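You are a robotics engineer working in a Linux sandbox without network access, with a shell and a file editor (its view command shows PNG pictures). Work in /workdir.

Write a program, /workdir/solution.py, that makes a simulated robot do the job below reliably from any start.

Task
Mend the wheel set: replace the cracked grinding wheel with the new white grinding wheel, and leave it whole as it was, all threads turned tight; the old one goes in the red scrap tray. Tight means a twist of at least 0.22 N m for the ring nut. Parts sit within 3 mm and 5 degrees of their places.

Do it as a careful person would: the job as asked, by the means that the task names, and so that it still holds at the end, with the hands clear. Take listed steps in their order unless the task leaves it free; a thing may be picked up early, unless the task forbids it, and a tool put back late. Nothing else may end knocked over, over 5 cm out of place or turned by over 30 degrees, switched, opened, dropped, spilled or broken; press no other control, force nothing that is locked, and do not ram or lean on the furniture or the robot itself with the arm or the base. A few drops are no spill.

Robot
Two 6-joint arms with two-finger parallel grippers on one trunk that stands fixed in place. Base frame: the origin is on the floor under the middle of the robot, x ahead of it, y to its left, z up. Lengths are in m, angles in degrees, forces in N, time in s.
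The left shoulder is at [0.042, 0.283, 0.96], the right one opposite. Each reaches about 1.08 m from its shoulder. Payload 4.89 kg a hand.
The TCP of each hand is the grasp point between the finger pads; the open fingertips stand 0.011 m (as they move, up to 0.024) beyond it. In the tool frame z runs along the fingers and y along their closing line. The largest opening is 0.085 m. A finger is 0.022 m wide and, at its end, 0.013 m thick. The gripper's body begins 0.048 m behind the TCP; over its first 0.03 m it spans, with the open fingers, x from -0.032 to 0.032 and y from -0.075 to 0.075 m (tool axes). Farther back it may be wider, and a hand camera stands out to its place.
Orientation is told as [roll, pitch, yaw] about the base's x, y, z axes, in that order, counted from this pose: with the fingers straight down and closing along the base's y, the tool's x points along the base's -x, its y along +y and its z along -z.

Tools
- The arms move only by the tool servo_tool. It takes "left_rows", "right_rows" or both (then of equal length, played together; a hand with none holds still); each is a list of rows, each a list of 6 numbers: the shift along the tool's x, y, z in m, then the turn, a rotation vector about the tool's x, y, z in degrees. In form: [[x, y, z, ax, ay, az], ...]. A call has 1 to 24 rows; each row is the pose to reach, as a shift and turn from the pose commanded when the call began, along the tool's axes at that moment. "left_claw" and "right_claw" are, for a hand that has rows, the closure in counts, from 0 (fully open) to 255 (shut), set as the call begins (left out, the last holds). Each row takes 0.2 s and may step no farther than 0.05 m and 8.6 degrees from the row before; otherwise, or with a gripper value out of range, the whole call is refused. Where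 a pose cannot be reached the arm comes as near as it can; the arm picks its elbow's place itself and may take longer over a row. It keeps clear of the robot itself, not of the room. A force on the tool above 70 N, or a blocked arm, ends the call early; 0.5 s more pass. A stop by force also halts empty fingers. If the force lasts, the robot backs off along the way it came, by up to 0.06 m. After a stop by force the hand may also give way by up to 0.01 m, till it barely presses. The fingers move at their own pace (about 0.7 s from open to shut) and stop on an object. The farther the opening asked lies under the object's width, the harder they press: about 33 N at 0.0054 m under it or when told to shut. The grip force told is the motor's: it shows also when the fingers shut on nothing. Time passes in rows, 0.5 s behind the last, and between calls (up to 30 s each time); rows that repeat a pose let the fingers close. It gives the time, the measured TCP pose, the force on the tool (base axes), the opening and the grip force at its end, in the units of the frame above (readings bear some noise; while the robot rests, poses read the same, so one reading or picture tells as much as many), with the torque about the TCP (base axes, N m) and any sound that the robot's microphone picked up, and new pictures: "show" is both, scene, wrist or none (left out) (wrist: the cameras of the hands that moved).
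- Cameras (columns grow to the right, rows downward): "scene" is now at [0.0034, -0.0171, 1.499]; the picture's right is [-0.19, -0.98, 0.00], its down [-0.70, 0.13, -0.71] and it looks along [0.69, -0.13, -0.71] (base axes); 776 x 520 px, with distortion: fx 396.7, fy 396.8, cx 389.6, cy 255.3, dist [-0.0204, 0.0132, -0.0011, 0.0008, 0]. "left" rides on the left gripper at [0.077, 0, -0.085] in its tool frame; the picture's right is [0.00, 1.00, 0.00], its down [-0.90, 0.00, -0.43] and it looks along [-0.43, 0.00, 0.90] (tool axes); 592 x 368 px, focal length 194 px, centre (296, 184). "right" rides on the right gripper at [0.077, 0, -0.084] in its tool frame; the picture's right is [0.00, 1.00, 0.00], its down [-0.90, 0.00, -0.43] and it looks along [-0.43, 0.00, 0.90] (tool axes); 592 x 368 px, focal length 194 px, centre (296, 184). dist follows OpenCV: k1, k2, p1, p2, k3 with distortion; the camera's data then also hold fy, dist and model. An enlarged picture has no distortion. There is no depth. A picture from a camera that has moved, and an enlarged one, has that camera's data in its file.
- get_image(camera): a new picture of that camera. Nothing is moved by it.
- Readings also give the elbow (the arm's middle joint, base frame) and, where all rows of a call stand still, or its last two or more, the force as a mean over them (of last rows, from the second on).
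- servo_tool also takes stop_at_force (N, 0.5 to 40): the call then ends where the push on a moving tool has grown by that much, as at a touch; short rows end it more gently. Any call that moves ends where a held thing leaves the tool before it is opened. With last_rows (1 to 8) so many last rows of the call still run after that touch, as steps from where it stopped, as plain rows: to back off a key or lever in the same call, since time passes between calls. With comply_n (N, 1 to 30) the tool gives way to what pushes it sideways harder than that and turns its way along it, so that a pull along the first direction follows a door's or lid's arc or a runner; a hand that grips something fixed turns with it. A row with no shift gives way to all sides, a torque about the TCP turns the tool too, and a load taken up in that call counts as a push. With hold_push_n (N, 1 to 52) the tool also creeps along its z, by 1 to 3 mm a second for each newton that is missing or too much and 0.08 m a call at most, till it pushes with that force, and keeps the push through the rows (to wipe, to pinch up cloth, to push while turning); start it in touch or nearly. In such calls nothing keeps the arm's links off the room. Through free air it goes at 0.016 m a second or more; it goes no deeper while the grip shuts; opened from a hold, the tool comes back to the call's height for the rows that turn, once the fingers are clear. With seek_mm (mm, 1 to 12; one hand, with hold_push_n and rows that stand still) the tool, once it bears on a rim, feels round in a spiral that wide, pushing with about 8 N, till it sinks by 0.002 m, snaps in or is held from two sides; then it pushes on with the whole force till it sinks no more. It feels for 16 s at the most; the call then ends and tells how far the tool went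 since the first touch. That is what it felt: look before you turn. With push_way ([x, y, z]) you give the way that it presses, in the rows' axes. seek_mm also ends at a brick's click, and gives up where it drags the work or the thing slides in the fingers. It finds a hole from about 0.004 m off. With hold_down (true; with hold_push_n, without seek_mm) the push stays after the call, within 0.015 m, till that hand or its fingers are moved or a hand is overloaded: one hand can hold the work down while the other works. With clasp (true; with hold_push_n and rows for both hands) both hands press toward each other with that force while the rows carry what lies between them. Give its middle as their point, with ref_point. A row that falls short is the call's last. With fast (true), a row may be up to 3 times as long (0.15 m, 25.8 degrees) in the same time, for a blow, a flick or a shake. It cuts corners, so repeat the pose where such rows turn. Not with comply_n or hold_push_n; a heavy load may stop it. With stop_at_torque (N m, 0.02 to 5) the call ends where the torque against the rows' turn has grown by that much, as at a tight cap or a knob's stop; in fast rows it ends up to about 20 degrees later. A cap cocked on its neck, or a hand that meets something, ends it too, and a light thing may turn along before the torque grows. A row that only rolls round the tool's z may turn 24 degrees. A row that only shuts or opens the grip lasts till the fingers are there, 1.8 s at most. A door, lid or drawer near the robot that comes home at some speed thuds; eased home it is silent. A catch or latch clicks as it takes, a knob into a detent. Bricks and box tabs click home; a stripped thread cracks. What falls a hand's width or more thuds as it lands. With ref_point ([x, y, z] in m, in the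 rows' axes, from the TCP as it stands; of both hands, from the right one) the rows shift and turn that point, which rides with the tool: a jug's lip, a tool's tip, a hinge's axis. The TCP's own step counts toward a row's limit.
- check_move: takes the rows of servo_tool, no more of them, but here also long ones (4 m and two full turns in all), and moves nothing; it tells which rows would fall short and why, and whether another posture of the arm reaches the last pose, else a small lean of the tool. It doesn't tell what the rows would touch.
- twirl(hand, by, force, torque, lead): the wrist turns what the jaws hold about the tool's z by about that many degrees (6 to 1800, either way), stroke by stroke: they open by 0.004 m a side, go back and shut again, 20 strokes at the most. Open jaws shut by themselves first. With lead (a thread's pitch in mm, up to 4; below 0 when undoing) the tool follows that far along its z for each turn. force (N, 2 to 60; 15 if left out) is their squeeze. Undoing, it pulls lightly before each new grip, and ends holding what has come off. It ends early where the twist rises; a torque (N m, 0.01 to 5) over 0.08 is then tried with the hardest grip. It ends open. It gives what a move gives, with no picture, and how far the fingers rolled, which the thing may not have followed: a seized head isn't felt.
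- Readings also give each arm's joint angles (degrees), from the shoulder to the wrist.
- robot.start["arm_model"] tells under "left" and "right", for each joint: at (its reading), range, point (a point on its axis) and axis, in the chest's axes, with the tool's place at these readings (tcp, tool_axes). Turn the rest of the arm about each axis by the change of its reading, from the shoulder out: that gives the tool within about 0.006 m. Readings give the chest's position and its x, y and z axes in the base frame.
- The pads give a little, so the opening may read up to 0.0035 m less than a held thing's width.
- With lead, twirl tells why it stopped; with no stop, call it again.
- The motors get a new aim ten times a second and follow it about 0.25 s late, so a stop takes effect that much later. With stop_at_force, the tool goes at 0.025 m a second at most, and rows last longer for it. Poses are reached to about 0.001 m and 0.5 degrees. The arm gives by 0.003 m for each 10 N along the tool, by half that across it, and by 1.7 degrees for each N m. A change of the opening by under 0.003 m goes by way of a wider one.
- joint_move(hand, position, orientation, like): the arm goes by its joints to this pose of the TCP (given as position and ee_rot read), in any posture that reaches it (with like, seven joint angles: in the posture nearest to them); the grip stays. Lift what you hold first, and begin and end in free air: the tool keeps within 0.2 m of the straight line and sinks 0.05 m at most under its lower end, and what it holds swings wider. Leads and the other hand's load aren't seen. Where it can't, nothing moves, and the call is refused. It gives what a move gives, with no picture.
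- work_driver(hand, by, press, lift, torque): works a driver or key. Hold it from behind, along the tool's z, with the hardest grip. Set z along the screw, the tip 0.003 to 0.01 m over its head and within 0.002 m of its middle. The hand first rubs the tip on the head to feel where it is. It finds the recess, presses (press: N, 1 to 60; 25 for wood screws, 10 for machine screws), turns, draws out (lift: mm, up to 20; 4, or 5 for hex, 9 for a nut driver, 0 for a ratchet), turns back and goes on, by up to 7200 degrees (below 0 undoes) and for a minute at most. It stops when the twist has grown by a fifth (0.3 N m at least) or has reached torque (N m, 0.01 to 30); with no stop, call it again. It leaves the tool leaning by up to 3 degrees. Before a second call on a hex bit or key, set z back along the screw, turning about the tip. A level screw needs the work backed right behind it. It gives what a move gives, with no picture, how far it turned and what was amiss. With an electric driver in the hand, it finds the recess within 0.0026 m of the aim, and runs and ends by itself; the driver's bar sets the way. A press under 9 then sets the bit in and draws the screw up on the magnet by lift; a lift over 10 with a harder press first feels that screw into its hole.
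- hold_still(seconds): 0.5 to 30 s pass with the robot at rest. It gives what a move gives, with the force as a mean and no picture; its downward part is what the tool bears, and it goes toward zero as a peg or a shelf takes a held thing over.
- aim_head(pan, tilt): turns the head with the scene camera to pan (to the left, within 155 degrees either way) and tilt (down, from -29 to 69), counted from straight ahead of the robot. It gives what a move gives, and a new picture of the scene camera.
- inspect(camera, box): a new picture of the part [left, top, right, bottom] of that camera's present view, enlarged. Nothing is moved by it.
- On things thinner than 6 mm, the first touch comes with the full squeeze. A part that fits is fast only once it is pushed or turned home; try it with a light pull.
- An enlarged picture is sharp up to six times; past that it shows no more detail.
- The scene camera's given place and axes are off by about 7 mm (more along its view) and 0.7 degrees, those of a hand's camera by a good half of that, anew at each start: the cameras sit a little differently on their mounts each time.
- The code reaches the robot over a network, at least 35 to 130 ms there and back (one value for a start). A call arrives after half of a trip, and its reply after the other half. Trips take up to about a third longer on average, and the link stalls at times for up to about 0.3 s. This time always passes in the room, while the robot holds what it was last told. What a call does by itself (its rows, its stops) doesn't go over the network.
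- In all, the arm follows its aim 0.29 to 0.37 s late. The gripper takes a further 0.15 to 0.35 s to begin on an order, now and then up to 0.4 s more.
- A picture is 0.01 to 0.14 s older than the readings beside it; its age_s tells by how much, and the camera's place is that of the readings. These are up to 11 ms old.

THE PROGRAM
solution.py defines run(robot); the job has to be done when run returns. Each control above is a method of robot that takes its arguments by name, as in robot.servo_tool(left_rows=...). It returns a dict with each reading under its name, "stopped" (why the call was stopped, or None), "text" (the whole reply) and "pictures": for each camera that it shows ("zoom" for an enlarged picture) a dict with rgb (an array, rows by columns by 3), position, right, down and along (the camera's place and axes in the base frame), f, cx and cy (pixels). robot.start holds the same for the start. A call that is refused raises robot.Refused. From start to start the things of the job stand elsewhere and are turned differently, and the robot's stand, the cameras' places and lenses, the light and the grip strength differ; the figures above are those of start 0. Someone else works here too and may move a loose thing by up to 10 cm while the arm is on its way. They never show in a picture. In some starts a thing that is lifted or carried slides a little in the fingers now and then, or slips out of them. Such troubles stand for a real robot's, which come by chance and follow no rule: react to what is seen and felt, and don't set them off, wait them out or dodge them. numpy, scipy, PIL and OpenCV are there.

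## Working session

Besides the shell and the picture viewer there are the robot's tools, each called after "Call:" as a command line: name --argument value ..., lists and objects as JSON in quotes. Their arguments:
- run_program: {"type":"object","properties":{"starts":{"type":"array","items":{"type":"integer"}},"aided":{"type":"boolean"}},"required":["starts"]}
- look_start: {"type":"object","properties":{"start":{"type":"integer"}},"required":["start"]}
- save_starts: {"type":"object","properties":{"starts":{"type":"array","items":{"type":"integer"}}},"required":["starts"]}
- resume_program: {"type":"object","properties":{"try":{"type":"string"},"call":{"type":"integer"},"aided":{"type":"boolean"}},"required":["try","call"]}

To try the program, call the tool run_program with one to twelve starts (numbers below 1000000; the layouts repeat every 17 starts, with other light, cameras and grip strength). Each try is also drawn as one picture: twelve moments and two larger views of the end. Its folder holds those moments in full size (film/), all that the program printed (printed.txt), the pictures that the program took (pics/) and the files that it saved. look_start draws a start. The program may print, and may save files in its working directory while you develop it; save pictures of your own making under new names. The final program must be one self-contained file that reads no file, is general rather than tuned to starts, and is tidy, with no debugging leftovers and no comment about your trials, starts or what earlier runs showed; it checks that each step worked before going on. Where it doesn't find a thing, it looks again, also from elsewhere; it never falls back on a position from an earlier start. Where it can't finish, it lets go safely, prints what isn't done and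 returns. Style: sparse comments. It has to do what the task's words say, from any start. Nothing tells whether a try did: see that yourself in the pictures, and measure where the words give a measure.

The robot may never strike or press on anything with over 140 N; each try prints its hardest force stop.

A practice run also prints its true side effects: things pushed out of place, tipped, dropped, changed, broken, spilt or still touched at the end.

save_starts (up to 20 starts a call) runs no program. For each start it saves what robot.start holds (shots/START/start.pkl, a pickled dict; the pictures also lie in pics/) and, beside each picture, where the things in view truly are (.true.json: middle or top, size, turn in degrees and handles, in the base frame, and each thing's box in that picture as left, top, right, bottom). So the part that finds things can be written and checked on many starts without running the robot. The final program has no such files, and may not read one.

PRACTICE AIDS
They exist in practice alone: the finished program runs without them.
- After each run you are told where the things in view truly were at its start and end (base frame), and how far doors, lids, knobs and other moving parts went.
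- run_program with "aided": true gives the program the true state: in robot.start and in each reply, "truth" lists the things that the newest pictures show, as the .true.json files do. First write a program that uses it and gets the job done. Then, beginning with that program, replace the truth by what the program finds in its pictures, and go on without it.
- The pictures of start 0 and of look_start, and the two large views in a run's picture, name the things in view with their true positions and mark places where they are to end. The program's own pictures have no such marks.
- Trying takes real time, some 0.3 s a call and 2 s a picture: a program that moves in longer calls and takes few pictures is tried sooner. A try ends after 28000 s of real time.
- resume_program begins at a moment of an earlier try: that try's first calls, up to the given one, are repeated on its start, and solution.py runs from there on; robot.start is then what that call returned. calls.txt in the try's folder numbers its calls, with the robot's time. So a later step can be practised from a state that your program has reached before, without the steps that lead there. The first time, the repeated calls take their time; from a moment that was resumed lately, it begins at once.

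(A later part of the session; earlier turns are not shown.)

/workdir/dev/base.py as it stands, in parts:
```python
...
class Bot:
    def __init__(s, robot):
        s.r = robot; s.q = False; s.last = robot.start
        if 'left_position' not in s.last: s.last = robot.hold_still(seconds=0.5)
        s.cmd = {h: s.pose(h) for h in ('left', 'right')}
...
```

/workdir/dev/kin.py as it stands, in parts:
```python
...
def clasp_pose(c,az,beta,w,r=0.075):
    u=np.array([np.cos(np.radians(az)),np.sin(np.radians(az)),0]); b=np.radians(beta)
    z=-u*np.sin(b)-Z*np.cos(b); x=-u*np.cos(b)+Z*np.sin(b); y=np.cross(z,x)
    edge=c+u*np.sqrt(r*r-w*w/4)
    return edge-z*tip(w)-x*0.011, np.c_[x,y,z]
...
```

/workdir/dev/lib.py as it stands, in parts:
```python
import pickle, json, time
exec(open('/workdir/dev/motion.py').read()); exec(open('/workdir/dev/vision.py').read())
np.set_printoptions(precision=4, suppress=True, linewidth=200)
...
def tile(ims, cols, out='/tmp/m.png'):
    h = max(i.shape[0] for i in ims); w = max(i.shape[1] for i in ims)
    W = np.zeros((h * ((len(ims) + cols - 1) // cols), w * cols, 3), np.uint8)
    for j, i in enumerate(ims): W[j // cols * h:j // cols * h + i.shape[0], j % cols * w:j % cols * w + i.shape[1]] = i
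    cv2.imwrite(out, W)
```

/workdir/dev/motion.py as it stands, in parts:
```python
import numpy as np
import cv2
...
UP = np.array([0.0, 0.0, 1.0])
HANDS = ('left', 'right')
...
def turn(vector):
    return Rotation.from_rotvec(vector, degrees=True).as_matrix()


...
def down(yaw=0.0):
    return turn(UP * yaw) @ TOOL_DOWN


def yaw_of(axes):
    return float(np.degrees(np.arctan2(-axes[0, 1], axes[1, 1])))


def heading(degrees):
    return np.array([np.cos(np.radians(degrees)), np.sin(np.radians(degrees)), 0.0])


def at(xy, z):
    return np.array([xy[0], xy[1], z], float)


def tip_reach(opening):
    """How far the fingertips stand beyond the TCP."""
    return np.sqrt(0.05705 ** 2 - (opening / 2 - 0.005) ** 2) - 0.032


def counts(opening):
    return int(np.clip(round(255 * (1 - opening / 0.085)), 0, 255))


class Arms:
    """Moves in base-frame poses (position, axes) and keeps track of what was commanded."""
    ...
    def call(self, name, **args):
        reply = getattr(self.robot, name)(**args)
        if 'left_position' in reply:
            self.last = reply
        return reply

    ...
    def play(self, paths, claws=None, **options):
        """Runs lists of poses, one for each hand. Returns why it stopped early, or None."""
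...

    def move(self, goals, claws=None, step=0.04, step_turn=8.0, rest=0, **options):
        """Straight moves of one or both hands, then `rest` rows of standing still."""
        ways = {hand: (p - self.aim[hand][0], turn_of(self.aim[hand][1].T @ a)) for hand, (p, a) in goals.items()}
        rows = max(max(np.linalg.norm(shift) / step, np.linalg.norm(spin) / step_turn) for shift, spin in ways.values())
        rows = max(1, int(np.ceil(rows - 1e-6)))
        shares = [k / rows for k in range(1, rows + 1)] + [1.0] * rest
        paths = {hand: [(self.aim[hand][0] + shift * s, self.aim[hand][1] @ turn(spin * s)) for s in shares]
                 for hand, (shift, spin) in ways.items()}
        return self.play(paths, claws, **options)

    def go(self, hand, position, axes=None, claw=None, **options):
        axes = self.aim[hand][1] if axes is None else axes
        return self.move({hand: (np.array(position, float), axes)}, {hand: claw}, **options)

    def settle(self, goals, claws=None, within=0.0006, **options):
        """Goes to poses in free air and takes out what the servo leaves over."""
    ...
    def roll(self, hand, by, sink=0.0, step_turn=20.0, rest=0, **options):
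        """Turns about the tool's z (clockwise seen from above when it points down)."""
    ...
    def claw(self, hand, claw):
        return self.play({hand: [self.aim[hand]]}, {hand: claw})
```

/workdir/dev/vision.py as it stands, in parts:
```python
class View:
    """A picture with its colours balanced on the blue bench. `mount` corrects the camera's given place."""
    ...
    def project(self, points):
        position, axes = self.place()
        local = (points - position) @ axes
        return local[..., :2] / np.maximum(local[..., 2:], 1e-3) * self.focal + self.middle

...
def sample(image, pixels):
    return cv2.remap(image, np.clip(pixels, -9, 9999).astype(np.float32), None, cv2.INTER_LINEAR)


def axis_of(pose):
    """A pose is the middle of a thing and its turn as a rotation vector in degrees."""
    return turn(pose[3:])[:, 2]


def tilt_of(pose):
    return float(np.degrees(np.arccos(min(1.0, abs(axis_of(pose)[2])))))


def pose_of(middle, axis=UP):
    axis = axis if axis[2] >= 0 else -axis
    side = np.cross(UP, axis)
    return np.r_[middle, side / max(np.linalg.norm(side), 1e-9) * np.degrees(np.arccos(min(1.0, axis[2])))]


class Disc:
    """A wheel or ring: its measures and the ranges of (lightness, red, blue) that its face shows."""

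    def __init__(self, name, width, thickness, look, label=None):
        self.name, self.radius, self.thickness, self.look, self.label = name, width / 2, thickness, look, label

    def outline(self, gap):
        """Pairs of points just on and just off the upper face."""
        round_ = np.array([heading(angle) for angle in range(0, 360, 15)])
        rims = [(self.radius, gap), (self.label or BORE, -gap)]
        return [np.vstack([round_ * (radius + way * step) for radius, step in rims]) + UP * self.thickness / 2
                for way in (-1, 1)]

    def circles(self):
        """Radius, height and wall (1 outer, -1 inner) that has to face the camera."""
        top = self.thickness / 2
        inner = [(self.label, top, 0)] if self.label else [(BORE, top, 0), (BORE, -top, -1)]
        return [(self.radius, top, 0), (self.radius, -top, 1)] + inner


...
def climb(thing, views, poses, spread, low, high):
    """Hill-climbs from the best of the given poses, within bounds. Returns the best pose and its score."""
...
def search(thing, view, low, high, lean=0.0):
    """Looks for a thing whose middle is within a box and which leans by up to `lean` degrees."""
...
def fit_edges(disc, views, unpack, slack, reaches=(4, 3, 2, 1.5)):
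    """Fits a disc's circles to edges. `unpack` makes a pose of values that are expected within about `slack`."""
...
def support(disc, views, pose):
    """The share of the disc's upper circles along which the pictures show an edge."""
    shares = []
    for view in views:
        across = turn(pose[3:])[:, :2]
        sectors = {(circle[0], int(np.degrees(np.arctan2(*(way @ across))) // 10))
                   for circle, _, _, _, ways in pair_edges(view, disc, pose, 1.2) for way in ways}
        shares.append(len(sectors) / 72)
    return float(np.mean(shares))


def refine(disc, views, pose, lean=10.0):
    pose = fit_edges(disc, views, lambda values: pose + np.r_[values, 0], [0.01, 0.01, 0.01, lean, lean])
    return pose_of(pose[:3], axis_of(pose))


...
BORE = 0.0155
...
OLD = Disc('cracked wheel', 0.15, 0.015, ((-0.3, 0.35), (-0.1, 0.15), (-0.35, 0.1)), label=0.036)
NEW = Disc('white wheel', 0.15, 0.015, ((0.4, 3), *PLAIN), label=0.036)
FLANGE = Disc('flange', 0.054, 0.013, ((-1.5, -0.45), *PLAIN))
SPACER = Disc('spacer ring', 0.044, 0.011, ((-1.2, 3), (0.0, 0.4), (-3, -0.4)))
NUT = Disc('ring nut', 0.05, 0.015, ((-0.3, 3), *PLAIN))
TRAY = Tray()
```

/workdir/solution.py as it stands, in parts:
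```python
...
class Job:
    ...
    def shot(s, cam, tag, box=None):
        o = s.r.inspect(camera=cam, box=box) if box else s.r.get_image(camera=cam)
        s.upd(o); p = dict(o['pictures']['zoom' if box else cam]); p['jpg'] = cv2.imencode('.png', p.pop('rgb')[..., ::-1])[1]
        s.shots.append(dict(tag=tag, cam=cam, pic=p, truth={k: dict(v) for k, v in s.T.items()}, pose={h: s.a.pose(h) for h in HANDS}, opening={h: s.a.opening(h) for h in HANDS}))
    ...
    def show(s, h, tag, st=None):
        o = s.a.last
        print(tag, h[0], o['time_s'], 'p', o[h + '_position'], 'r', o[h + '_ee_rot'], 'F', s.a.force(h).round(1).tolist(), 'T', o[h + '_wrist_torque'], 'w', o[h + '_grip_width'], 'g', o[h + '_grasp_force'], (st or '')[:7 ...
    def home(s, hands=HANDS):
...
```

View /tmp/m.png

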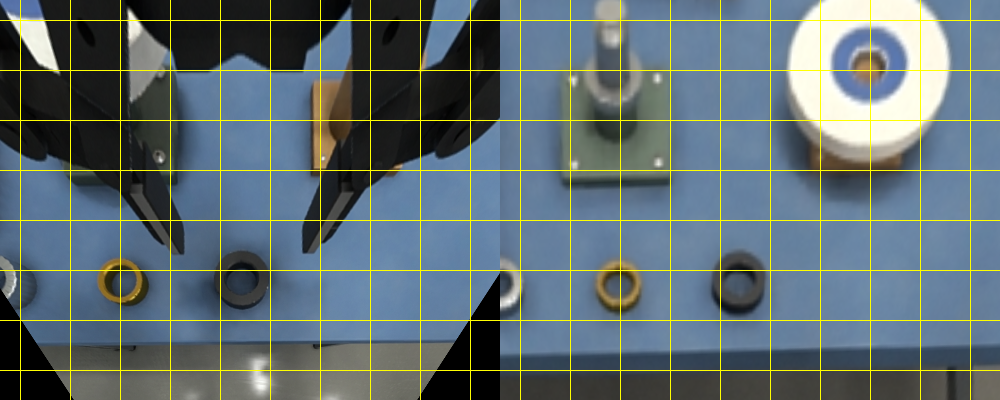

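```bash
cd /workdir; python3 - <<'E'
s=open('dev/motion.py').read()
old=s[s.index('def yaw_of(axes):'):s.index('def heading(')]
new='''def lean_of(axis):
    """The shortest turn that takes the upright to this axis."""
    side = np.cross(UP, axis)
    return side / max(np.linalg.norm(side), 1e-9) * np.degrees(np.arctan2(np.linalg.norm(side), axis[2]))


def yaw_of(axes):
    level = turn(-lean_of(-axes[:, 2])) @ axes
    return float(np.degrees(np.arctan2(-level[0, 1], level[1, 1])))


def between(start, end, shares):
    """Tool poses on the way from one to another. The yaw never passes through 180, where the wrist ends."""
    first, last = (np.r_[position, lean_of(-axes[:, 2]), yaw_of(axes)] for position, axes in (start, end))
    return [(mix[:3], turn(mix[3:6]) @ down(mix[6])) for mix in (first + (last - first) * s for s in shares)]


def rows_for(start, end, step):
    swing = np.linalg.norm(lean_of(-end[1][:, 2]) - lean_of(-start[1][:, 2])) + abs(yaw_of(end[1]) - yaw_of(start[1]))
    return max(1, int(np.ceil(max(np.linalg.norm(end[0] - start[0]) / step, swing / 7) - 1e-6)))


'''
s=s.replace(old,new)
old=s[s.index('    def move(self'):s.index('    def go(self')]
new='''    def move(self, goals, claws=None, step=0.04, rest=0, **options):
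        """Straight moves of one or both hands, then `rest` rows of standing still."""
        rows = max(rows_for(self.aim[hand], goal, step) for hand, goal in goals.items())
        shares = [k / rows for k in range(1, rows + 1)] + [1.0] * rest
        return self.play({hand: between(self.aim[hand], goal, shares) for hand, goal in goals.items()}, claws, **options)

'''
s=s.replace(old,new)
open('dev/motion.py','w').write(s)
v=open('dev/vision.py').read()
old=v[v.index('def pose_of('):v.index('class Disc:')]
v=v.replace(old,'''def pose_of(middle, axis=UP):
    return np.r_[middle, lean_of(axis if axis[2] >= 0 else -axis)]


''')
open('dev/vision.py','w').write(v)
E
cat > dev/job.py <<'E'


SIDE = {'left': 1, 'right': -1}
REACH = 0.87
PITCH = 0.002
# Heights over the bench.
SHOULDER_TOP, SHAFT_TOP, POST_TOP, PEG_TOP, TRAY_FLOOR, STACK_TOP = 0.052, 0.1, 0.04, 0.048, 0.004, 0.106
SEATS = {OLD: 0.052, NEW: 0.052, FLANGE: 0.067, SPACER: 0.08, NUT: 0.091}
CLASP_OPENING, CLASP_LEAN = 0.06, 15
BORE_GRIP = 0.064
TRIES = 8


class Stuck(Exception):
    pass


def apart(one, other):
    return float(np.linalg.norm(one[:2] - other[:2]))


def stretch(hand, point):
    return apart(point, np.array([0.042, 0.283 * SIDE[hand]]))


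def nearer_hand(*points):
    return min(HANDS, key=lambda hand: max(stretch(hand, point) for point in points))


def hand_points(opening):
    """Points on the fingers, the gripper's body and the camera, in tool axes."""
    tip, inner = tip_reach(opening), opening / 2
    half = [(x, inner + y, tip - back) for x in (-0.011, 0.011) for y in (0, 0.013) for back in (0, 0.015, 0.03)]
    half += [(x, y, z) for x in (-0.018, 0.018) for y, z in ((inner + 0.026, tip - 0.043), (0.066, -0.04))]
    half += [(x, y, z) for x in (-0.034, 0.034) for y in (0.012, 0.04, 0.072) for z in (-0.05, -0.08)]
    half += [(x, 0.02, -0.068) for x in (0.06, 0.095)]
    return np.array([(x, y * side, z) for x, y, z in half for side in (-1, 1)])


def disc_points(disc, pose):
    radii = np.arange(disc.radius, BORE, -0.02)
    faces = [heading(angle) * radius + UP * disc.thickness * side / 2
             for angle in range(0, 360, 15) for radius in radii for side in (-1, 1)]
    return np.array(faces) @ turn(pose[3:]).T + pose[:3]


def clearance(points, posts):
    """How far the points keep from upright cylinders given as x, y, radius, bottom, top."""
    beside = np.linalg.norm(points[:, None, :2] - posts[:, :2], axis=2) - posts[:, 2]
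    heights = points[:, 2:]
    return float(np.maximum(beside, np.maximum(heights - posts[:, 4], posts[:, 3] - heights)).min())


def clasp_poses(middle, radius):
    """Both hands lean out, with their four fingertips on a circle."""
    poses = {}
    for hand, side in SIDE.items():
        axes = down(90 * side) @ turn([0, CLASP_LEAN, 0])
        edge = middle + [0, side * np.sqrt(radius ** 2 - CLASP_OPENING ** 2 / 4), 0]
        poses[hand] = edge - axes @ [0.011, 0, tip_reach(CLASP_OPENING)], axes
    return poses


class Bench:
    """What is known of the bench and the things on it, and how to look for them."""

    def __init__(self, robot):
        self.arms = Arms(robot)
        self.mounts = {camera: np.zeros(6) for camera in ('scene', *HANDS)}
        self.poses = {}
        self.hub = self.stand = self.top = self.hand = self.spots = self.room = None
        self.away = set(HANDS)

    def level(self, place, disc, bottom=0.0):
        return pose_of(at(place, self.top + bottom + disc.thickness / 2))

    def seat(self, disc):
        return self.level(self.hub, disc, SEATS[disc])

    def posts(self, without=None):
        """Everything on the bench as upright cylinders."""
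        fixed = [(self.hub, 0.07, 0.012), (self.hub, 0.027, SHOULDER_TOP), (self.hub, 0.015, SHAFT_TOP),
                 (self.stand, 0.058, 0.012), (self.stand, 0.025, POST_TOP), (self.stand, 0.013, PEG_TOP)]
        posts = [(*place[:2], radius, self.top, self.top + height) for place, radius, height in fixed]
        for thing, pose in self.poses.items():
            if thing is TRAY:
                wall = TRAY.wall() @ turn(pose[3:]).T + pose[:3]
                posts += [(x, y, 0.006, self.top, z) for x, y, z in wall]
            elif thing is not without:
                heights = disc_points(thing, pose)[:, 2]
                posts.append((*pose[:2], thing.radius, heights.min(), heights.max()))
        return np.array(posts)

    def free_spot(self, disc):
        """The nearest place to the hub with room for the disc and the fingers."""
        posts, hub_gap = self.posts(disc), np.linalg.norm(self.spots - self.hub, axis=1)

        def gap(offset):
            return (np.linalg.norm((self.spots + offset)[:, None] - posts[:, :2], axis=2) - posts[:, 2]).min(1)

        if disc.label:
            fingers = np.min([gap(np.array([x, y])) for x in (-0.04, 0.04) for y in (-0.09, 0.09)], axis=0)
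            lack = np.maximum.reduce([0.082 - gap(0), 0.025 - fingers, 0.08 - self.room])
        else:
            wheel_way = np.abs(self.spots[:, 1] - self.hub[1])
            lack = np.maximum.reduce([0.06 - gap(0), 0.07 - self.room, 0.155 - wheel_way])
        return self.spots[np.argmin(hub_gap + 20 * np.maximum(lack, 0))]

    def rest(self, *hands):
        """Takes hands up and aside, out of the head camera's view of the bench."""
        hands = [hand for hand in hands if hand in self.away]
        if hands:
            self.rise(*hands)
            middle = 0.0 if self.hub is None else self.hub[1]
            self.arms.move({hand: (np.array([0.52, middle + 0.42 * SIDE[hand], 1.03]), down()) for hand in hands}, rest=1)
            self.away -= set(hands)

    def rise(self, *hands):
        height = 0.0 if self.top is None else self.top + STACK_TOP + 0.045
        low = {hand: (at(self.arms.aim[hand][0], height), self.arms.aim[hand][1])
               for hand in hands if self.arms.aim[hand][0][2] < height - 0.002}
        if low:
            self.arms.move(low, step=0.025)

    def travel(self, goals, opening=None):
        """Brings empty hands to poses by way of a height that clears the work."""
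        self.rest(*(hand for hand in HANDS if hand not in goals))
        self.rise(*goals)
        self.away |= set(goals)
        claws = {hand: opening and counts(opening) for hand in goals}
        height = self.top + STACK_TOP + 0.045
        high = {hand: (at(position, max(position[2], height)), axes) for hand, (position, axes) in goals.items()}
        if any(position[2] < height for position, _ in goals.values()):
            self.arms.move(high, claws, rest=1)
            return self.arms.settle(goals, step=0.02)
        return self.arms.move(high, claws, rest=2)

    def look(self, camera):
        return View(self.arms.call('get_image', camera=camera)['pictures'][camera], self.mounts[camera])

    def look_down(self, place, height=0.1):
        """A picture from straight above a place."""
        hand = self.hand if stretch(self.hand, place) < REACH else nearer_hand(place)
        position = place[:3] + [0, 0.077 * SIDE[hand], 0]
        position[2] = max(place[2] + height, self.top + STACK_TOP + 0.045)
        self.travel({hand: (position, down(90 * SIDE[hand]))}, 0.085)
        return hand, self.look(hand)

    def overview(self):
        self.rest(*HANDS)
        view = self.look('scene')
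        corners = view.project(np.array([at(self.hub + [x, y], self.top) for x in (-0.25, 0.2) for y in (-0.48, 0.48)]))
        box = np.clip([corners.min(0), corners.max(0)], 0, view.light.shape[::-1]).astype(int)
        reply = self.arms.call('inspect', camera='scene', box=box.ravel().tolist())
        return View(reply['pictures']['zoom'], self.mounts['scene'])

    def bounds(self, thing, place=None, span=0.16):
        low, high = self.hub + [-0.26, -0.55], self.hub + [0.16, 0.55]
        if place is not None:
            low, high = np.maximum(low, place[:2] - span), np.minimum(high, place[:2] + span)
        floor = self.top + thing.thickness / 2
        return at(low, floor - 0.002), at(high, floor + (0.002 if thing is TRAY else STACK_TOP + 0.01))

    def places_to_look(self, disc):
        if disc in self.poses:
            yield self.poses[disc]
        pose, score = search(disc, self.overview(), *self.bounds(disc), lean=90)
        if score > 0.3:
            yield pose
        for offset in ((0, 0), (-0.12, 0.2), (-0.12, -0.2), (0.04, 0.14), (0.04, -0.14), (-0.05, 0.4), (-0.05, -0.4)):
            yield at(self.hub + offset, self.top + 0.08)

    def find(self, disc):
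        """Finds a disc however it lies: from above, and then from aslant as well."""
        for place in self.places_to_look(disc):
            for _ in range(2):
                hand, above = self.look_down(place)
                pose, score = search(disc, above, *self.bounds(disc, place, 0.2), lean=90)
                if score < 0.3 or apart(pose, place) < 0.03:
                    break
                place = pose
            if score < 0.3:
                continue
            position, axes = self.arms.aim[hand]
            self.travel({hand: (at(pose[:2] - [0.01, -0.01 * SIDE[hand]], position[2]), down())})
            views = [above, self.look(hand)]
            spread = np.array([0.002, 0.002, 0.002, 8, 8, 0])
            pose, score = climb(disc, views, np.tile(pose, (60, 1)), spread, pose - 6 * spread, pose + 6 * spread)
            pose = refine(disc, views, pose)
            if score > 0.3 and support(disc, views, pose) > 0.5:
                lies_flat = tilt_of(pose) < 12 and abs(pose[2] - self.level(pose, disc)[2]) < 0.003
                if lies_flat:
                    pose = fit_edges(disc, views, lambda xy: self.level(pose[:2] + xy, disc), [0.01] * 2)
                self.poses[disc] = pose
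                return pose
        self.poses.pop(disc, None)
        raise Stuck(f'the {disc.name} is not to be found')

    def find_tray(self):
        pose, score = search(TRAY, self.overview(), *self.bounds(TRAY))
        for offset in ((-0.05, 0.25), (-0.05, -0.25)):
            if score < 0.5:
                pose, score = search(TRAY, self.look_down(at(self.hub + offset, self.top), 0.25)[1], *self.bounds(TRAY))
        if score < 0.5:
            raise Stuck('the scrap tray is not to be found')
        self.poses[TRAY] = pose
        return pose

    def sight_wheel(self):
        """The cracked wheel's rough place, from the head camera."""
        self.rest(*HANDS)
        for pan in (None, 0, 25, -25):
            if pan is not None:
                self.arms.call('aim_head', pan=pan, tilt=45)
            view = self.look('scene')
            pose, score = search(OLD, view, np.array([0.45, -0.5, 0.65]), np.array([1.05, 0.5, 0.9]))
            if score > 0.38:
                return refine(OLD, [view], pose, lean=0.01)
        raise Stuck('the wheel set is not to be found')

    def calibrate(self, hand, wheel):
        """Views of the cracked wheel from three sides give both its place and the hand camera's."""
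        views, seen = [], []
        back = np.array([-0.055, 0.025 * SIDE[hand]])
        for yaw, height in ((0, 0.17), (-90 * SIDE[hand], 0.105), (0, 0.105), (90 * SIDE[hand], 0.105)):
            self.top = wheel[2] - SEATS[OLD] - OLD.thickness / 2
            self.travel({hand: (at(wheel[:2] + back, wheel[2] + height), down(yaw))}, 0.085)
            view = self.look(hand)
            pose, score = search(OLD, view, wheel[:3] - 0.08, wheel[:3] + 0.08)
            if score > 0.35:
                wheel = refine(OLD, [view], pose, lean=0.01)
                views.append(view)
                seen.append(wheel[:3])
        if len(views) < 3:
            raise Stuck(f'the {hand} camera does not see the cracked wheel')
        system = np.vstack([np.c_[np.eye(3), -view.axes] for view in views] + [np.c_[np.zeros((3, 3)), np.eye(3) * 0.05]])
        first = np.linalg.lstsq(system, np.r_[np.ravel(seen), 0, 0, 0], rcond=None)[0]

        def unpack(values):
            self.mounts[hand][:] = np.r_[first[3:] + values[3:6], values[6:]]
            return pose_of(first[:3] + np.r_[values[:2], 0])

        wheel = fit_edges(OLD, views, unpack, [0.004] * 6 + [0.4] * 3)
        return wheel, views[-1].axes.T @ UP

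    def feel(self, top, yaw=0, force=3.0):
        """Lowers the fingertips on both sides of the shaft, and gives the height at which they meet something."""
        arms, hand, opening = self.arms, self.hand, 0.038
        tip = tip_reach(opening)
        self.travel({hand: (at(self.hub, max(top + 0.016, self.top + SHAFT_TOP + 0.012) + tip), down(yaw))}, opening)
        arms.go(hand, at(self.hub, top - 0.012 + tip), step=0.003, stop_at_force=force)
        height = arms.pose(hand)[0][2] - tip
        self.rise(hand)
        return height

    def survey(self):
        wheel = self.sight_wheel()
        self.hub = wheel[:2]
        self.hand = nearer_hand(wheel)
        seen = {}
        for hand in sorted(HANDS, key=lambda hand: hand == self.hand):
            seen[hand] = self.calibrate(hand, wheel)
            wheel = seen[hand][0]
        self.hub = wheel[:2]
        self.top = wheel[2] - SEATS[OLD] - OLD.thickness / 2
        felt = self.feel(self.top + STACK_TOP) - STACK_TOP
        if abs(felt - self.top) > 0.0115:
            raise Stuck('the ring nut is not where the pictures put it')
        self.top = felt
        self.poses = {disc: self.seat(disc) for disc in (OLD, FLANGE, SPACER, NUT)}
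        for hand, (wheel, upward) in seen.items():
            self.mounts[hand][:3] += upward * (self.poses[OLD][2] - wheel[2])

        view = self.overview()
        near = self.poses[OLD]
        sighted = refine(OLD, [view], search(OLD, view, near[:3] - 0.04, near[:3] + 0.04)[0], lean=0.01)
        ray = sighted[:3] - view.position
        self.mounts['scene'][:3] = view.axes.T @ (near[:3] - view.position - ray * (near[2] - view.position[2]) / ray[2])
        grid = np.stack(np.meshgrid(np.arange(-0.3, 0.15, 0.005), np.arange(-0.5, 0.5, 0.005)), 2) + self.hub
        bare = sample(view.blue - view.red, view.project(np.dstack([grid, np.full(grid.shape[:2], self.top)]))) > 0.25
        room = cv2.distanceTransform(np.pad(bare, 1).astype(np.uint8), cv2.DIST_L2, 5)[1:-1, 1:-1] * 0.005
        self.spots, self.room = grid[room > 0.03], room[room > 0.03]
        pose, score = search(NEW, view, *self.bounds(NEW))
        if score > 0.4:
            self.poses[NEW] = pose
        self.find_tray()
        self.stand = self.find(NEW)[:2]


class Job(Bench):

    def holds(self, hand, width):
        return abs(self.arms.opening(hand) - width) < 0.005 and self.arms.last[hand + '_grasp_force'] > 10

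    def grip_width(self, disc):
        return BORE_GRIP if disc.label else 2 * disc.radius

    def plan_grip(self, disc, hand):
        """Rings are gripped across, wheels from bore to rim. Picks the turn of the hand that has most room."""
        pose, posts, width = self.poses[disc], self.posts(disc), self.grip_width(disc)
        axis = axis_of(pose)
        tilted = turn(pose[3:] * min(1, 40 / max(tilt_of(pose), 1))) if tilt_of(pose) > 6 else np.eye(3)
        points = hand_points(width + (0.011 if disc.label else 0.022))
        on_stand = apart(pose, self.stand) < 0.01
        deep = disc.thickness / 2 - (0.0015 + (PEG_TOP - POST_TOP) * on_stand)
        options = []
        for yaw in range(-120, 121, 15):
            for way in (-1, 1) if disc.label else (0, -1, 1):
                lean = 0 if disc.label else 35 * way
                axes = tilted @ down(yaw) @ turn([0, lean, 0])
                if abs(axes[:, 1] @ axis) > 0.15:
                    continue
                tips = pose[:3] - (axis if lean else -axes[:, 2]) * deep + axes[:, 0] * 0.011 * np.sign(lean)
                tips = tips + axes[:, 1] * way * (disc.radius - width / 2) * bool(disc.label)
                position = tips - axes[:, 2] * tip_reach(width)
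                lowest = (hand_points(width) @ axes.T + position)[:, 2].min()
                lift = max(0.0, self.top + 0.001 - lowest)
                position = position + axes[:, 2] * lift / axes[2, 2]
                way_in = np.vstack([points @ axes.T + position - axes[:, 2] * back for back in (0.004, 0.02, 0.04, 0.06)])
                room = clearance(way_in, posts[posts[:, 4] > lowest + lift - 0.001])
                strain = max(0.0, stretch(hand, position - axes[:, 2] * 0.25) - REACH + 0.02)
                options.append((min(room, 0.01) - strain - lift - abs(lean) * 2e-4 - abs(yaw) * 1e-5, position, axes))
        return max(options, key=lambda option: option[0])[1:]

    def pick(self, disc, hand):
        """Grips a disc that was just found. False if it is no longer there."""
        arms, pose, width = self.arms, self.poses[disc], self.grip_width(disc)
        position, axes = self.plan_grip(disc, hand)
        opening = width + (0.011 if disc.label else 0.022)
        before = position - axes[:, 2] * 0.028
        self.travel({hand: (position - axes[:, 2] * 0.06, axes)}, opening)
        arms.settle({hand: (before, axes)}, step=0.015)
        view = self.look(hand)
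        now = fit_edges(disc, [view], lambda xy: pose + np.r_[xy, 0, 0, 0, 0], [0.01] * 2)
        if apart(now, pose) < 0.004 and support(disc, [view], now) > 0.4:
            if not arms.go(hand, position, step=0.004, rest=1, stop_at_force=6):
                arms.claw(hand, 255)
                if self.holds(hand, width):
                    return True
                arms.claw(hand, counts(opening))
        arms.go(hand, position - axes[:, 2] * 0.06, step=0.015)
        return False

    def carry(self, disc, hands, goal, yaw=None):
        """Carries a held disc, low over whatever is on the way, until it is level above the goal."""
        arms, pose, posts = self.arms, self.poses[disc], self.posts(disc)
        spin = 0 if yaw is None else yaw - yaw_of(arms.aim[hands[0]][1])
        rows = int(np.ceil(max(1, apart(pose, goal) / 0.012, (abs(spin) + tilt_of(pose)) / 6)))
        steps, needs = [], []
        for share in np.linspace(0, 1, rows + 1):
            swing = turn(UP * spin * share) @ turn(-pose[3:] * share)
            middle = pose[:3] + (goal[:3] - pose[:3]) * share
            step = {hand: (middle + swing @ (arms.aim[hand][0] - pose[:3]), swing @ arms.aim[hand][1]) for hand in hands}
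            points = np.vstack([(disc_points(disc, pose) - pose[:3]) @ swing.T + middle] +
                               [hand_points(arms.opening(hand)) @ axes.T + place for hand, (place, axes) in step.items()])
            near = np.linalg.norm(points[:, None, :2] - posts[:, :2], axis=2) < posts[:, 2] + 0.012
            floors = np.where(near, posts[:, 4], self.top).max(1)
            needs.append(middle[2] + (floors - points[:, 2]).max() + 0.009)
            steps.append((step, middle))
        order = np.arange(rows + 1)
        heights = (np.array(needs) - 0.018 * np.abs(order[:, None] - order)).max(1)
        heights[0], heights[-1] = max(heights[0], pose[2]), max(heights[-1], goal[2] + 0.009)
        path = [{hand: (place + UP * (height - middle[2]), axes) for hand, (place, axes) in step.items()}
                for (step, middle), height in zip(steps, heights)]
        lifted = not arms.move(path[0], step=0.006, rest=1) and self.still_holds(disc, hands)
        if lifted and not arms.play({hand: [step[hand] for step in path[1:] + path[-1:] * 2] for hand in hands}):
            self.poses[disc] = pose_of(at(goal, heights[-1]))
            return self.still_holds(disc, hands)
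        self.poses[disc] = pose_of(np.mean([arms.pose(hand)[0] for hand in hands], axis=0) - UP * 0.04)
        return False

    def still_holds(self, disc, hands):
        if len(hands) == 1:
            return self.holds(hands[0], self.grip_width(disc))
        return all(self.arms.force(hand)[1] * SIDE[hand] > 8 for hand in hands)

    def let_go(self, disc, hands):
        arms = self.arms
        if len(hands) == 1:
            hand = hands[0]
            arms.claw(hand, counts(self.grip_width(disc) + (0.011 if disc.label else 0.016)))
            position, axes = arms.aim[hand]
            arms.go(hand, position - axes[:, 2] * 0.03, step=0.01)
        else:
            wide = {hand: (arms.pose(hand)[0] + [0, 0.012 * SIDE[hand], 0], arms.aim[hand][1]) for hand in hands}
            if arms.move(wide, step=0.003):
                arms.move(wide, step=0.003)
        self.rise(*hands)

    def shift(self, hands, by, **options):
        return self.arms.move({hand: (self.arms.aim[hand][0] + by, self.arms.aim[hand][1]) for hand in hands}, **options)

    def put_down(self, disc, hands, goal, yaw=None):
        """Carries a held disc to a level place and lets go of it there. False if it was lost on the way."""
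        done = self.carry(disc, hands, goal, yaw)
        if done:
            self.shift(hands, UP * (goal[2] - self.poses[disc][2] - 0.002), step=0.002, rest=1, stop_at_force=4)
            self.poses[disc] = goal
        self.let_go(disc, hands)
        return done

    def lay_aside(self, disc, hand):
        return self.put_down(disc, [hand], self.level(self.free_spot(disc), disc), None if disc.label else 0)

    def on_bench(self, disc):
        return abs(self.poses[disc][2] - self.level(self.hub, disc)[2]) < 0.001 and tilt_of(self.poses[disc]) < 1

    def on_shaft(self, disc):
        pose = self.poses[disc]
        return apart(pose, self.hub) < 0.004 and pose[2] < self.top + SHAFT_TOP + disc.thickness / 2 - 0.002

    def grip_on_hub(self, ring, bottom, yaw=0):
        arms, hand, width = self.arms, self.hand, 2 * ring.radius
        goal = at(self.hub, bottom + 0.0018 + tip_reach(width)), down(yaw)
        if apart(arms.aim[hand][0], self.hub) < 0.004 and arms.opening(hand) > width + 0.008:
            arms.roll(hand, yaw_of(arms.aim[hand][1]) - yaw)
            arms.settle({hand: goal}, within=0.0008, step=0.01)
        else:
            self.travel({hand: goal}, width + 0.018)
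        arms.claw(hand, 255)
        self.poses[ring] = pose_of(at(self.hub, bottom + ring.thickness / 2))
        return self.holds(hand, width)

    def nut_bottom(self):
        return self.arms.pose(self.hand)[0][2] - tip_reach(2 * NUT.radius) - 0.0018

    def nut_is_free(self):
        """Tries the held nut with a light pull."""
        before = self.nut_bottom()
        self.shift([self.hand], UP * 0.003, rest=3)
        free = self.nut_bottom() - before > 0.0015
        self.shift([self.hand], UP * -0.003, rest=1)
        return free

    def unscrew(self):
        """Undoes the nut, and ends holding it."""
        arms, hand, bottom = self.arms, self.hand, self.top + SEATS[NUT]
        for stroke in range(12):
            if not self.grip_on_hub(NUT, bottom, -120):
                break
            rise = PITCH * 240 / 360
            arms.roll(hand, -240, -rise, rest=2)
            bottom = min(bottom + rise, self.top + SHAFT_TOP - 0.001)
            if stroke >= 4 and self.nut_is_free():
                self.poses[NUT] = pose_of(at(self.hub, bottom + NUT.thickness / 2))
                return
            arms.claw(hand, counts(0.064))
        raise Stuck('the ring nut does not come off')

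    def take_off(self, ring):
        if ring is NUT:
            self.unscrew()
        elif not self.grip_on_hub(ring, self.top + SEATS[ring]):
            raise Stuck(f'the {ring.name} is not on the hub')
        hand, held = self.hand, True
        for _ in range(TRIES):
            if held and self.lay_aside(ring, hand):
                return
            pose = self.find(ring)
            if self.on_bench(ring) and apart(pose, self.free_spot(ring)) < 0.03:
                return
            if self.on_shaft(ring):
                hand = self.hand
                held = self.grip_on_hub(ring, self.feel(pose[2] + ring.thickness / 2) - ring.thickness)
            else:
                hand = self.hand if stretch(self.hand, pose) < REACH else nearer_hand(pose)
                held = self.pick(ring, hand)
        raise Stuck(f'the {ring.name} could not be laid aside')

    def clasp(self, wheel):
        """Takes a level wheel between both hands. False if it is no longer there."""
        arms, pose = self.arms, self.poses[wheel]
        self.travel(clasp_poses(pose[:3] + UP * 0.03, wheel.radius + 0.008), CLASP_OPENING)
        view = self.look(self.hand)
        now = fit_edges(wheel, [view], lambda xy: pose + np.r_[xy, 0, 0, 0, 0], [0.01] * 2)
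        if apart(now, pose) < 0.004 and support(wheel, [view], now) > 0.5:
            beside = clasp_poses(pose[:3], wheel.radius + 0.008)
            if not arms.settle(beside, step=0.005, stop_at_force=8):
                arms.move(clasp_poses(pose[:3], wheel.radius - 0.01), step=0.003, rest=3)
                if self.still_holds(wheel, HANDS):
                    return True
                self.let_go(wheel, HANDS)
        self.rise(*HANDS)
        return False

    def align(self, wheel, place, within):
        """Looks at the clasped wheel and brings it level over a place."""
        for attempt in range(5):
            view, guess = self.look(self.hand), self.poses[wheel]
            pose, score = search(wheel, view, guess[:3] - 0.02, guess[:3] + 0.02, lean=15)
            if score < 0.35 or not self.still_holds(wheel, HANDS):
                return False
            pose = self.poses[wheel] = refine(wheel, [view], pose)
            if apart(pose, place) < within and tilt_of(pose) < 1 or attempt == 4:
                return tilt_of(pose) < 3
            goal, swing = at(place, max(pose[2], guess[2])), turn(-pose[3:])
            aims = {hand: (goal + swing @ (position - pose[:3]), swing @ axes)
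                    for hand, (position, axes) in self.arms.aim.items()}
            if self.arms.move(aims, step=0.004, rest=2):
                return False
            self.poses[wheel] = pose_of(goal)

    def in_tray(self, pose):
        tray = self.poses[TRAY]
        inside = np.abs(turn(-tray[3:]) @ (pose[:3] - tray[:3]))[:2] < TRAY.half - OLD.radius + 0.003
        return inside.all() and tilt_of(pose) < 5 and pose[2] < self.top + TRAY_FLOOR + OLD.thickness

    def scrap_wheel(self):
        for attempt in range(TRIES):
            if attempt:
                self.find_tray()
                self.find(OLD)
            pose, tray = self.poses[OLD], self.poses[TRAY]
            if self.in_tray(pose):
                return
            if self.on_shaft(OLD):
                if self.clasp(OLD):
                    self.put_down(OLD, HANDS, self.level(self.free_spot(OLD), OLD))
                continue
            hand = nearer_hand(pose, tray)
            if self.pick(OLD, hand):
                self.put_down(OLD, [hand], self.level(tray, OLD, TRAY_FLOOR), -90 * SIDE[hand] * 0 or None)
        raise Stuck('the cracked wheel is not in the tray')

    def press_home(self, disc):
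        """Presses a part down the shaft. True if it ends at its proper height."""
        top = self.seat(disc)[2] + disc.thickness / 2
        for yaw, force in ((0, 8), (90, 15), (0, 25), (90, 25)):
            off = self.feel(top, yaw * SIDE[self.hand], force) - top
            if off < 0.0013:
                break
        if abs(off) < 0.0025:
            self.poses[disc] = self.seat(disc)
        return abs(off) < 0.0025

    def mount_wheel(self):
        for _ in range(TRIES):
            pose = self.find(NEW)
            if self.on_shaft(NEW):
                if self.press_home(NEW):
                    return
            elif self.on_bench(NEW) and apart(pose, self.free_spot(NEW)) < 0.02:
                if self.clasp(NEW):
                    seat = self.seat(NEW)
                    over = self.carry(NEW, HANDS, seat) and self.align(NEW, self.hub, 0.0008)
                    if over:
                        self.shift(HANDS, UP * (seat[2] - self.poses[NEW][2]), step=0.003, rest=1, stop_at_force=12)
                        self.poses[NEW] = seat
                    self.let_go(NEW, HANDS)
            else:
                hand = nearer_hand(pose, self.free_spot(NEW))
                if self.pick(NEW, hand):
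                    self.lay_aside(NEW, hand)
        raise Stuck('the white wheel is not on the hub')

    def thread_on(self, ring):
        """Brings a held ring over the shaft and lowers it. False if it was lost or has slid too far."""
        arms, hand = self.arms, self.hand
        seat = self.seat(ring) + np.r_[UP * 0.007 * (ring is NUT), 0, 0, 0]
        if not self.carry(ring, [hand], seat, 0):
            self.let_go(ring, [hand])
            return False
        view, (position, axes) = self.look(hand), arms.pose(hand)
        held = position + axes[:, 2] * (tip_reach(2 * ring.radius) + 0.0015 - ring.thickness / 2)
        guess = pose_of(held, -axes[:, 2])
        spread = np.array([0.002, 0, 0.002, 0, 4, 0])
        guess, _ = climb(ring, [view], np.tile(guess, (60, 1)), spread, guess - 6 * spread, guess + 6 * spread)
        pose = fit_edges(ring, [view], lambda v: guess + [v[0], 0, v[1], 0, v[2], 0], [0.005, 0.005, 5])
        self.poses[ring] = pose
        if tilt_of(pose) > 10 or apart(pose, held) > 0.007:
            self.lay_aside(ring, hand)
            return False
        height = max(pose[2], self.top + SHAFT_TOP + 0.006 + ring.thickness / 2)
        arms.settle({hand: (position + at(self.hub, height) - pose[:3], down())}, step=0.004)
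        self.shift([hand], UP * (seat[2] - height - 0.002), step=0.003, rest=1, stop_at_force=4 if ring is NUT else 10)
        self.poses[ring] = seat
        if ring is NUT:
            arms.claw(hand, counts(0.066))
        else:
            self.let_go(ring, [hand])
        return True

    def mount_ring(self, ring):
        fasten = self.screw_on if ring is NUT else self.press_home
        for _ in range(TRIES):
            pose = self.find(ring)
            hand = self.hand if stretch(self.hand, pose) < REACH else nearer_hand(pose)
            if self.on_shaft(ring):
                if fasten(ring):
                    return
                if self.grip_on_hub(ring, self.feel(pose[2] + ring.thickness / 2) - ring.thickness):
                    self.lay_aside(ring, self.hand)
            elif self.pick(ring, hand):
                straight = tilt_of(pose) < 6 and self.arms.aim[hand][1][2, 2] < -0.99
                if not straight or hand != self.hand:
                    self.lay_aside(ring, hand)
                elif self.thread_on(ring) and fasten(ring):
                    return
        raise Stuck(f'the {ring.name} is not in its place')

    def twist(self):
        readings = [self.arms.call('hold_still', seconds=0.5)[self.hand + '_wrist_torque'][2] for _ in range(4)]
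        return float(np.mean(readings))

    def screw_on(self, nut):
        """Runs the nut down from the tip of the shaft and tightens it. True if it is tight and at its height."""
        arms, hand = self.arms, self.hand
        home, bottom, caught = self.top + SEATS[nut], self.top + SHAFT_TOP - 0.002, False
        for stroke in range(11):
            if not self.grip_on_hub(nut, bottom, 120):
                break
            if not caught:
                self.shift([hand], UP * -0.001)
            snug = arms.roll(hand, 240, PITCH * 240 / 360, step_turn=12, rest=2, stop_at_torque=0.15)
            caught = caught or snug or not self.nut_is_free()
            if caught:
                bottom = home if snug else max(home, bottom - PITCH * 240 / 360)
            arms.claw(hand, counts(0.064))
            if snug and self.tighten():
                return True
            if not caught and stroke == 2:
                break
        self.let_go(nut, [hand])
        return False

    def tighten(self):
        arms, hand, home = self.arms, self.hand, self.top + SEATS[NUT]
        twist = 0.0
        if self.grip_on_hub(NUT, home, 60):
            idle = self.twist()
            for _ in range(30):
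                arms.roll(hand, 3.0, rest=2)
                if arms.last[hand + '_wrist_torque'][2] - idle > 0.24:
                    twist, before = self.twist(), twist
                    if twist > 0.34 or 0.27 < twist < before + 0.01:
                        break
        self.let_go(NUT, [hand])
        top = self.top + STACK_TOP
        return twist > 0.27 and abs(self.feel(top) - top) < 0.0015

    def mend(self):
        steps = [('look the bench over', self.survey)]
        steps += [(f'take off the {ring.name}', partial(self.take_off, ring)) for ring in (NUT, SPACER, FLANGE)]
        steps += [('scrap the cracked wheel', self.scrap_wheel), ('fit the white wheel', self.mount_wheel)]
        steps += [(f'fit the {ring.name}', partial(self.mount_ring, ring)) for ring in (FLANGE, SPACER, NUT)]
        for index, (_, step) in enumerate(steps):
            try:
                step()
            except (Stuck, self.arms.robot.Refused) as trouble:
                print(f'Stopped: {trouble}. Not done:', ', '.join(name for name, _ in steps[index:]) + '.')
                break
        else:
            print('The white wheel is on, the ring nut is tight and the cracked wheel is in the tray.')
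        self.rest(*HANDS)


def run(robot):
    Job(robot).mend()
E
cat > dev/harness.py <<'E'


# ---- practice harness (not part of the final program) ----
import pickle, sys, traceback
np.set_printoptions(precision=4, suppress=True, linewidth=220)
_N = {'cracked grinding wheel': OLD, 'white grinding wheel': NEW, 'wheel flange': FLANGE, 'spacer ring': SPACER, 'ring nut': NUT, 'red scrap tray': TRAY}
_LOG = open('trace.txt', 'w'); _T = {}; _SHOTS = []; _D = [0]; _J = []; _C = [0]; _STACK = []
def _p(*a): print('  ' * _D[0] + ' '.join(str(x) for x in a), file=_LOG, flush=True)
def _f(x):
    if isinstance(x, (Disc, Tray)): return x.name
    if isinstance(x, np.ndarray) and x.size <= 6: return str(x.round(4).tolist()) if x.size != 6 else '%s t%.1f' % (x[:3].round(4).tolist(), tilt_of(x))
    if isinstance(x, (float, np.floating)): return '%.4f' % x
    if isinstance(x, (tuple, list)): return '(' + ', '.join(_f(y) for y in x) + ')'
    if isinstance(x, (str, int, bool, np.bool_, type(None))): return str(x)
    return '.'
def _upd(o):
    for t in o.get('truth', []):
        if 'centre' not in t: continue
        old = _T.get(t['name'])
        if old is not None and (np.linalg.norm(np.array(old['centre']) - t['centre']) > 0.0018 or abs(old['tilt'] - t['tilt']) > 1): _p('   TRUTH', t['name'], t['centre'], t['yaw'], t['tilt'])
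        _T[t['name']] = t
def _err(th, pose):
    for n, x in _N.items():
        if x is th and n in _T and pose is not None: return 'err %s tilt %d' % (((pose[:3] - _T[n]['centre']) * 1000).round(1).tolist(), _T[n]['tilt'])
    return ''
_call = Arms.call
def _call2(self, name, **args):
    o = _call(self, name, **args); _C[0] += 1; _upd(o)
    for cam, p in (o.get('pictures') or {}).items():
        p = dict(p); p['jpg'] = cv2.imencode('.png', p.pop('rgb')[..., ::-1])[1]; cam = args.get('camera', cam)
        _SHOTS.append(dict(tag='/'.join(_STACK), cam=cam, pic=p, truth={k: dict(v) for k, v in _T.items()}, seen=[t['name'] for t in o.get('truth', [])], pose={h: self.pose(h) for h in HANDS}, opening={h: self.opening(h) for h in HANDS}, mount=_J[0].mounts[cam].copy(), top=_J[0].top, hub=_J[0].hub))
        _p('   pic', len(_SHOTS) - 1, cam)
    snd = [l for l in o.get('text', '').split('\n') if 'sound' in l or 'hear' in l]
    if o.get('stopped') or snd or _VERBOSE & set(s.split()[0] for s in _STACK[-1:]) and 'left_position' in o:
        hs = [h for h in HANDS if h + '_rows' in args] or [_J[0].hand]
        _p('   c%d t%.0f' % (_C[0], o.get('time_s', 0)), *['%s %s y%.0f F%s Tz%.2f w%.4f' % (h[0], self.pose(h)[0].tolist(), yaw_of(self.pose(h)[1]), self.force(h).round(0).tolist(), o[h + '_wrist_torque'][2], self.opening(h)) for h in hs], (o.get('stopped') or '')[8:75], *snd)
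    return o
Arms.call = _call2
_VERBOSE = {'carry', 'put_down', 'clasp', 'align', 'thread_on', 'mount_wheel', 'tighten', 'screw_on', 'pick'}
def _wrap(cls, name):
    fn = getattr(cls, name)
    def w(self, *a, **k):
        head = name + ' ' + ' '.join(_f(x) for x in a)
        _p(head); _D[0] += 1; _STACK.append(name + ' ' + ' '.join(x.name for x in a if isinstance(x, Disc)))
        try: r = fn(self, *a, **k)
        finally: _D[0] -= 1; _STACK.pop()
        extra = _err(a[0], self.poses.get(a[0])) + ' ' + _f(self.poses.get(a[0])) if name in ('find', 'align') else _err(TRAY, r) if name == 'find_tray' else ''
        if r is not None: _p('  =>', name, _f(r), extra)
        if name == 'survey': _p('  hub', self.hub, 'top', self.top, 'hand', self.hand, _err(OLD, self.poses[OLD]), {c: (m * [1e3, 1e3, 1e3, 1, 1, 1]).round(1).tolist() for c, m in self.mounts.items()})
        return r
    setattr(cls, name, w)
for _n in 'survey find find_tray feel free_spot sight_wheel calibrate'.split(): _wrap(Bench, _n)
for _n in 'pick plan_grip carry put_down nut_is_free take_off clasp align scrap_wheel press_home mount_wheel thread_on mount_ring screw_on tighten'.split(): _wrap(Job, _n)
def _wrapf(name):
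    fn = globals()[name]
    def w(th, *a, **k):
        r = fn(th, *a, **k); pose = r[0] if isinstance(r, tuple) else r if name != 'support' else None
        _p('   ' + name, th.name, _f(r), _err(th, pose)); return r
    globals()[name] = w
for _n in ('search', 'fit_edges', 'support'): _wrapf(_n)
def run(robot):
    _upd(robot.start); j = Job(robot); _J.append(j)
    try: j.mend(); _HOOK(j) if '_HOOK' in globals() else None
    except Exception: traceback.print_exc(); _p(traceback.format_exc())
    finally: pickle.dump(_SHOTS, open('shots.pkl', 'wb')); print('calls', _C[0], 'pics', len(_SHOTS), 'time', j.arms.last['time_s'])
E
sed -i 's/^import numpy as np$/from functools import partial\n\nimport numpy as np/' dev/motion.py
cat > dev/build.sh <<'E'
#!/bin/bash
cd /workdir; cat dev/motion.py dev/vision.py dev/job.py "$@" > solution.py; python3 -m py_compile solution.py && wc -l solution.py
E
chmod +x dev/build.sh; dev/build.sh dev/harness.py; python3 - <<'E'
exec(open('/workdir/dev/lib.py').read()); exec(open('/workdir/dev/job.py').read())
print(clasp_poses(np.zeros(3),0.075))
import sys; sys.path.insert(0,'/workdir/dev')
from kin import clasp_pose
print(clasp_pose(np.zeros(3),90,15,0.06),clasp_pose(np.zeros(3),-90,15,0.06))
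a=down(20)@turn([0,35,0]); print(a[:,0],a[:,2],yaw_of(a))
E
```

```text
1109 solution.py
{'left': (array([0.    , 0.0844, 0.0158]), array([[-0.    , -1.    , -0.    ],
       [-0.9659,  0.    , -0.2588],
       [ 0.2588,  0.    , -0.9659]])), 'right': (array([ 0.    , -0.0844,  0.0158]), array([[-0.    ,  1.    , -0.    ],
       [ 0.9659,  0.    ,  0.2588],
       [ 0.2588,  0.    , -0.9659]]))}
(array([0.    , 0.0844, 0.0158]), array([[-0.    , -1.    , -0.    ],
       [-0.9659,  0.    , -0.2588],
       [ 0.2588,  0.    , -0.9659]])) (array([ 0.    , -0.0844,  0.0158]), array([[-0.    ,  1.    , -0.    ],
       [ 0.9659,  0.    ,  0.2588],
       [ 0.2588,  0.    , -0.9659]]))
[-0.7698 -0.2802  0.5736] [-0.539  -0.1962 -0.8192] 20.0
```

Call:
run_program --starts '[4,13,3]' --aided true

```text
start 4: the program ran to its end; ended at 84 s after 44 calls; force stops 0; side effects: none; picture: runs/015_start4/film.png
truly, at the start (base frame, m): wheel hub middle [0.718, -0.02, 0.791], turned -90.0 degrees; white grinding wheel middle [0.718, -0.26, 0.767], turned -90.0 degrees; wheel flange middle [0.718, -0.02, 0.793], turned -90.0 degrees; spacer ring middle [0.718, -0.02, 0.805], turned -90.0 degrees; ring nut middle [0.718, -0.02, 0.819], turned -90.0 degrees; cracked grinding wheel middle [0.718, -0.02, 0.779], turned -90.0 degrees; wheel scrap top [0.718, 0.24, 0.724], turned -90.0 degrees; red scrap tray middle [0.718, 0.24, 0.735], turned -90.0 degrees
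truly, at the end (base frame, m): wheel hub middle [0.718, -0.02, 0.791], turned -90.0 degrees; white grinding wheel middle [0.718, -0.26, 0.767], turned -90.0 degrees; wheel flange middle [0.718, -0.02, 0.793], turned -90.0 degrees; spacer ring middle [0.718, -0.02, 0.805], turned -90.0 degrees; ring nut middle [0.718, -0.02, 0.819], turned -90.0 degrees; cracked grinding wheel middle [0.718, -0.02, 0.779], turned -90.0 degrees; wheel scrap top [0.718, 0.24, 0.724], turned -90.0 degrees; red scrap tray middle [0.718, 0.24, 0.735], turned -90.0 degrees
Stopped: the ring nut does not come off. Not done: take off the ring nut, take off the spacer ring, take off the flange, scrap the cracked wheel, fit the white wheel, fit the flange, fit the spacer ring, fit the ring nut.
calls 44 pics 15 time 84.3

start 13: the program ran to its end; ended at 607 s after 315 calls; force stops 0; side effects: none; picture: runs/015_start13/film.png
truly, at the start (base frame, m): wheel hub middle [0.868, 0.03, 0.791], turned -90.0 degrees; white grinding wheel middle [0.868, -0.21, 0.767], turned -90.0 degrees; wheel flange middle [0.868, 0.03, 0.793], turned -90.0 degrees; spacer ring middle [0.868, 0.03, 0.805], turned -90.0 degrees; ring nut middle [0.868, 0.03, 0.819], turned -90.0 degrees; cracked grinding wheel middle [0.868, 0.03, 0.779], turned -90.0 degrees; wheel scrap top [0.868, 0.29, 0.724], turned -90.0 degrees; red scrap tray middle [0.868, 0.29, 0.735], turned -90.0 degrees
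truly, at the end (base frame, m): wheel hub middle [0.868, 0.03, 0.791], turned -90.0 degrees; white grinding wheel middle [0.867, 0.03, 0.779], turned -89.0 degrees; wheel flange middle [0.867, 0.03, 0.793], turned -83.0 degrees; spacer ring middle [0.829, -0.052, 0.742], turned -24.0 degrees; ring nut middle [0.758, -0.125, 0.727], turned 150.0 degrees; cracked grinding wheel middle [0.858, 0.287, 0.731], turned -86.0 degrees; wheel scrap top [0.868, 0.29, 0.724], turned -90.0 degrees
Stopped: the spacer ring is not to be found. Not done: fit the spacer ring, fit the ring nut.
calls 315 pics 66 time 606.6

start 3: the program ran to its end; ended at 783 s after 402 calls; force stops 0; side effects: none; picture: runs/015_start3/film.png
truly, at the start (base frame, m): wheel hub middle [0.868, -0.07, 0.791], turned -90.0 degrees; white grinding wheel middle [0.868, -0.31, 0.767], turned -90.0 degrees; wheel flange middle [0.868, -0.07, 0.793], turned -90.0 degrees; spacer ring middle [0.868, -0.07, 0.805], turned -90.0 degrees; ring nut middle [0.868, -0.07, 0.819], turned -90.0 degrees; cracked grinding wheel middle [0.868, -0.07, 0.779], turned -90.0 degrees; wheel scrap top [0.868, 0.19, 0.724], turned -90.0 degrees; red scrap tray middle [0.868, 0.19, 0.735], turned -90.0 degrees
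truly, at the end (base frame, m): wheel hub middle [0.868, -0.07, 0.791], turned -93.0 degrees; white grinding wheel middle [0.868, -0.07, 0.779], turned -93.0 degrees; wheel flange middle [0.868, -0.07, 0.793], turned -91.0 degrees; spacer ring middle [0.868, -0.07, 0.805], turned -91.0 degrees; ring nut middle [0.868, -0.07, 0.819], turned -26.0 degrees; cracked grinding wheel middle [0.864, 0.189, 0.731], turned -88.0 degrees; wheel scrap top [0.868, 0.19, 0.724], turned -90.0 degrees
The white wheel is on, the ring nut is tight and the cracked wheel is in the tray.
calls 402 pics 48 time 782.5
```

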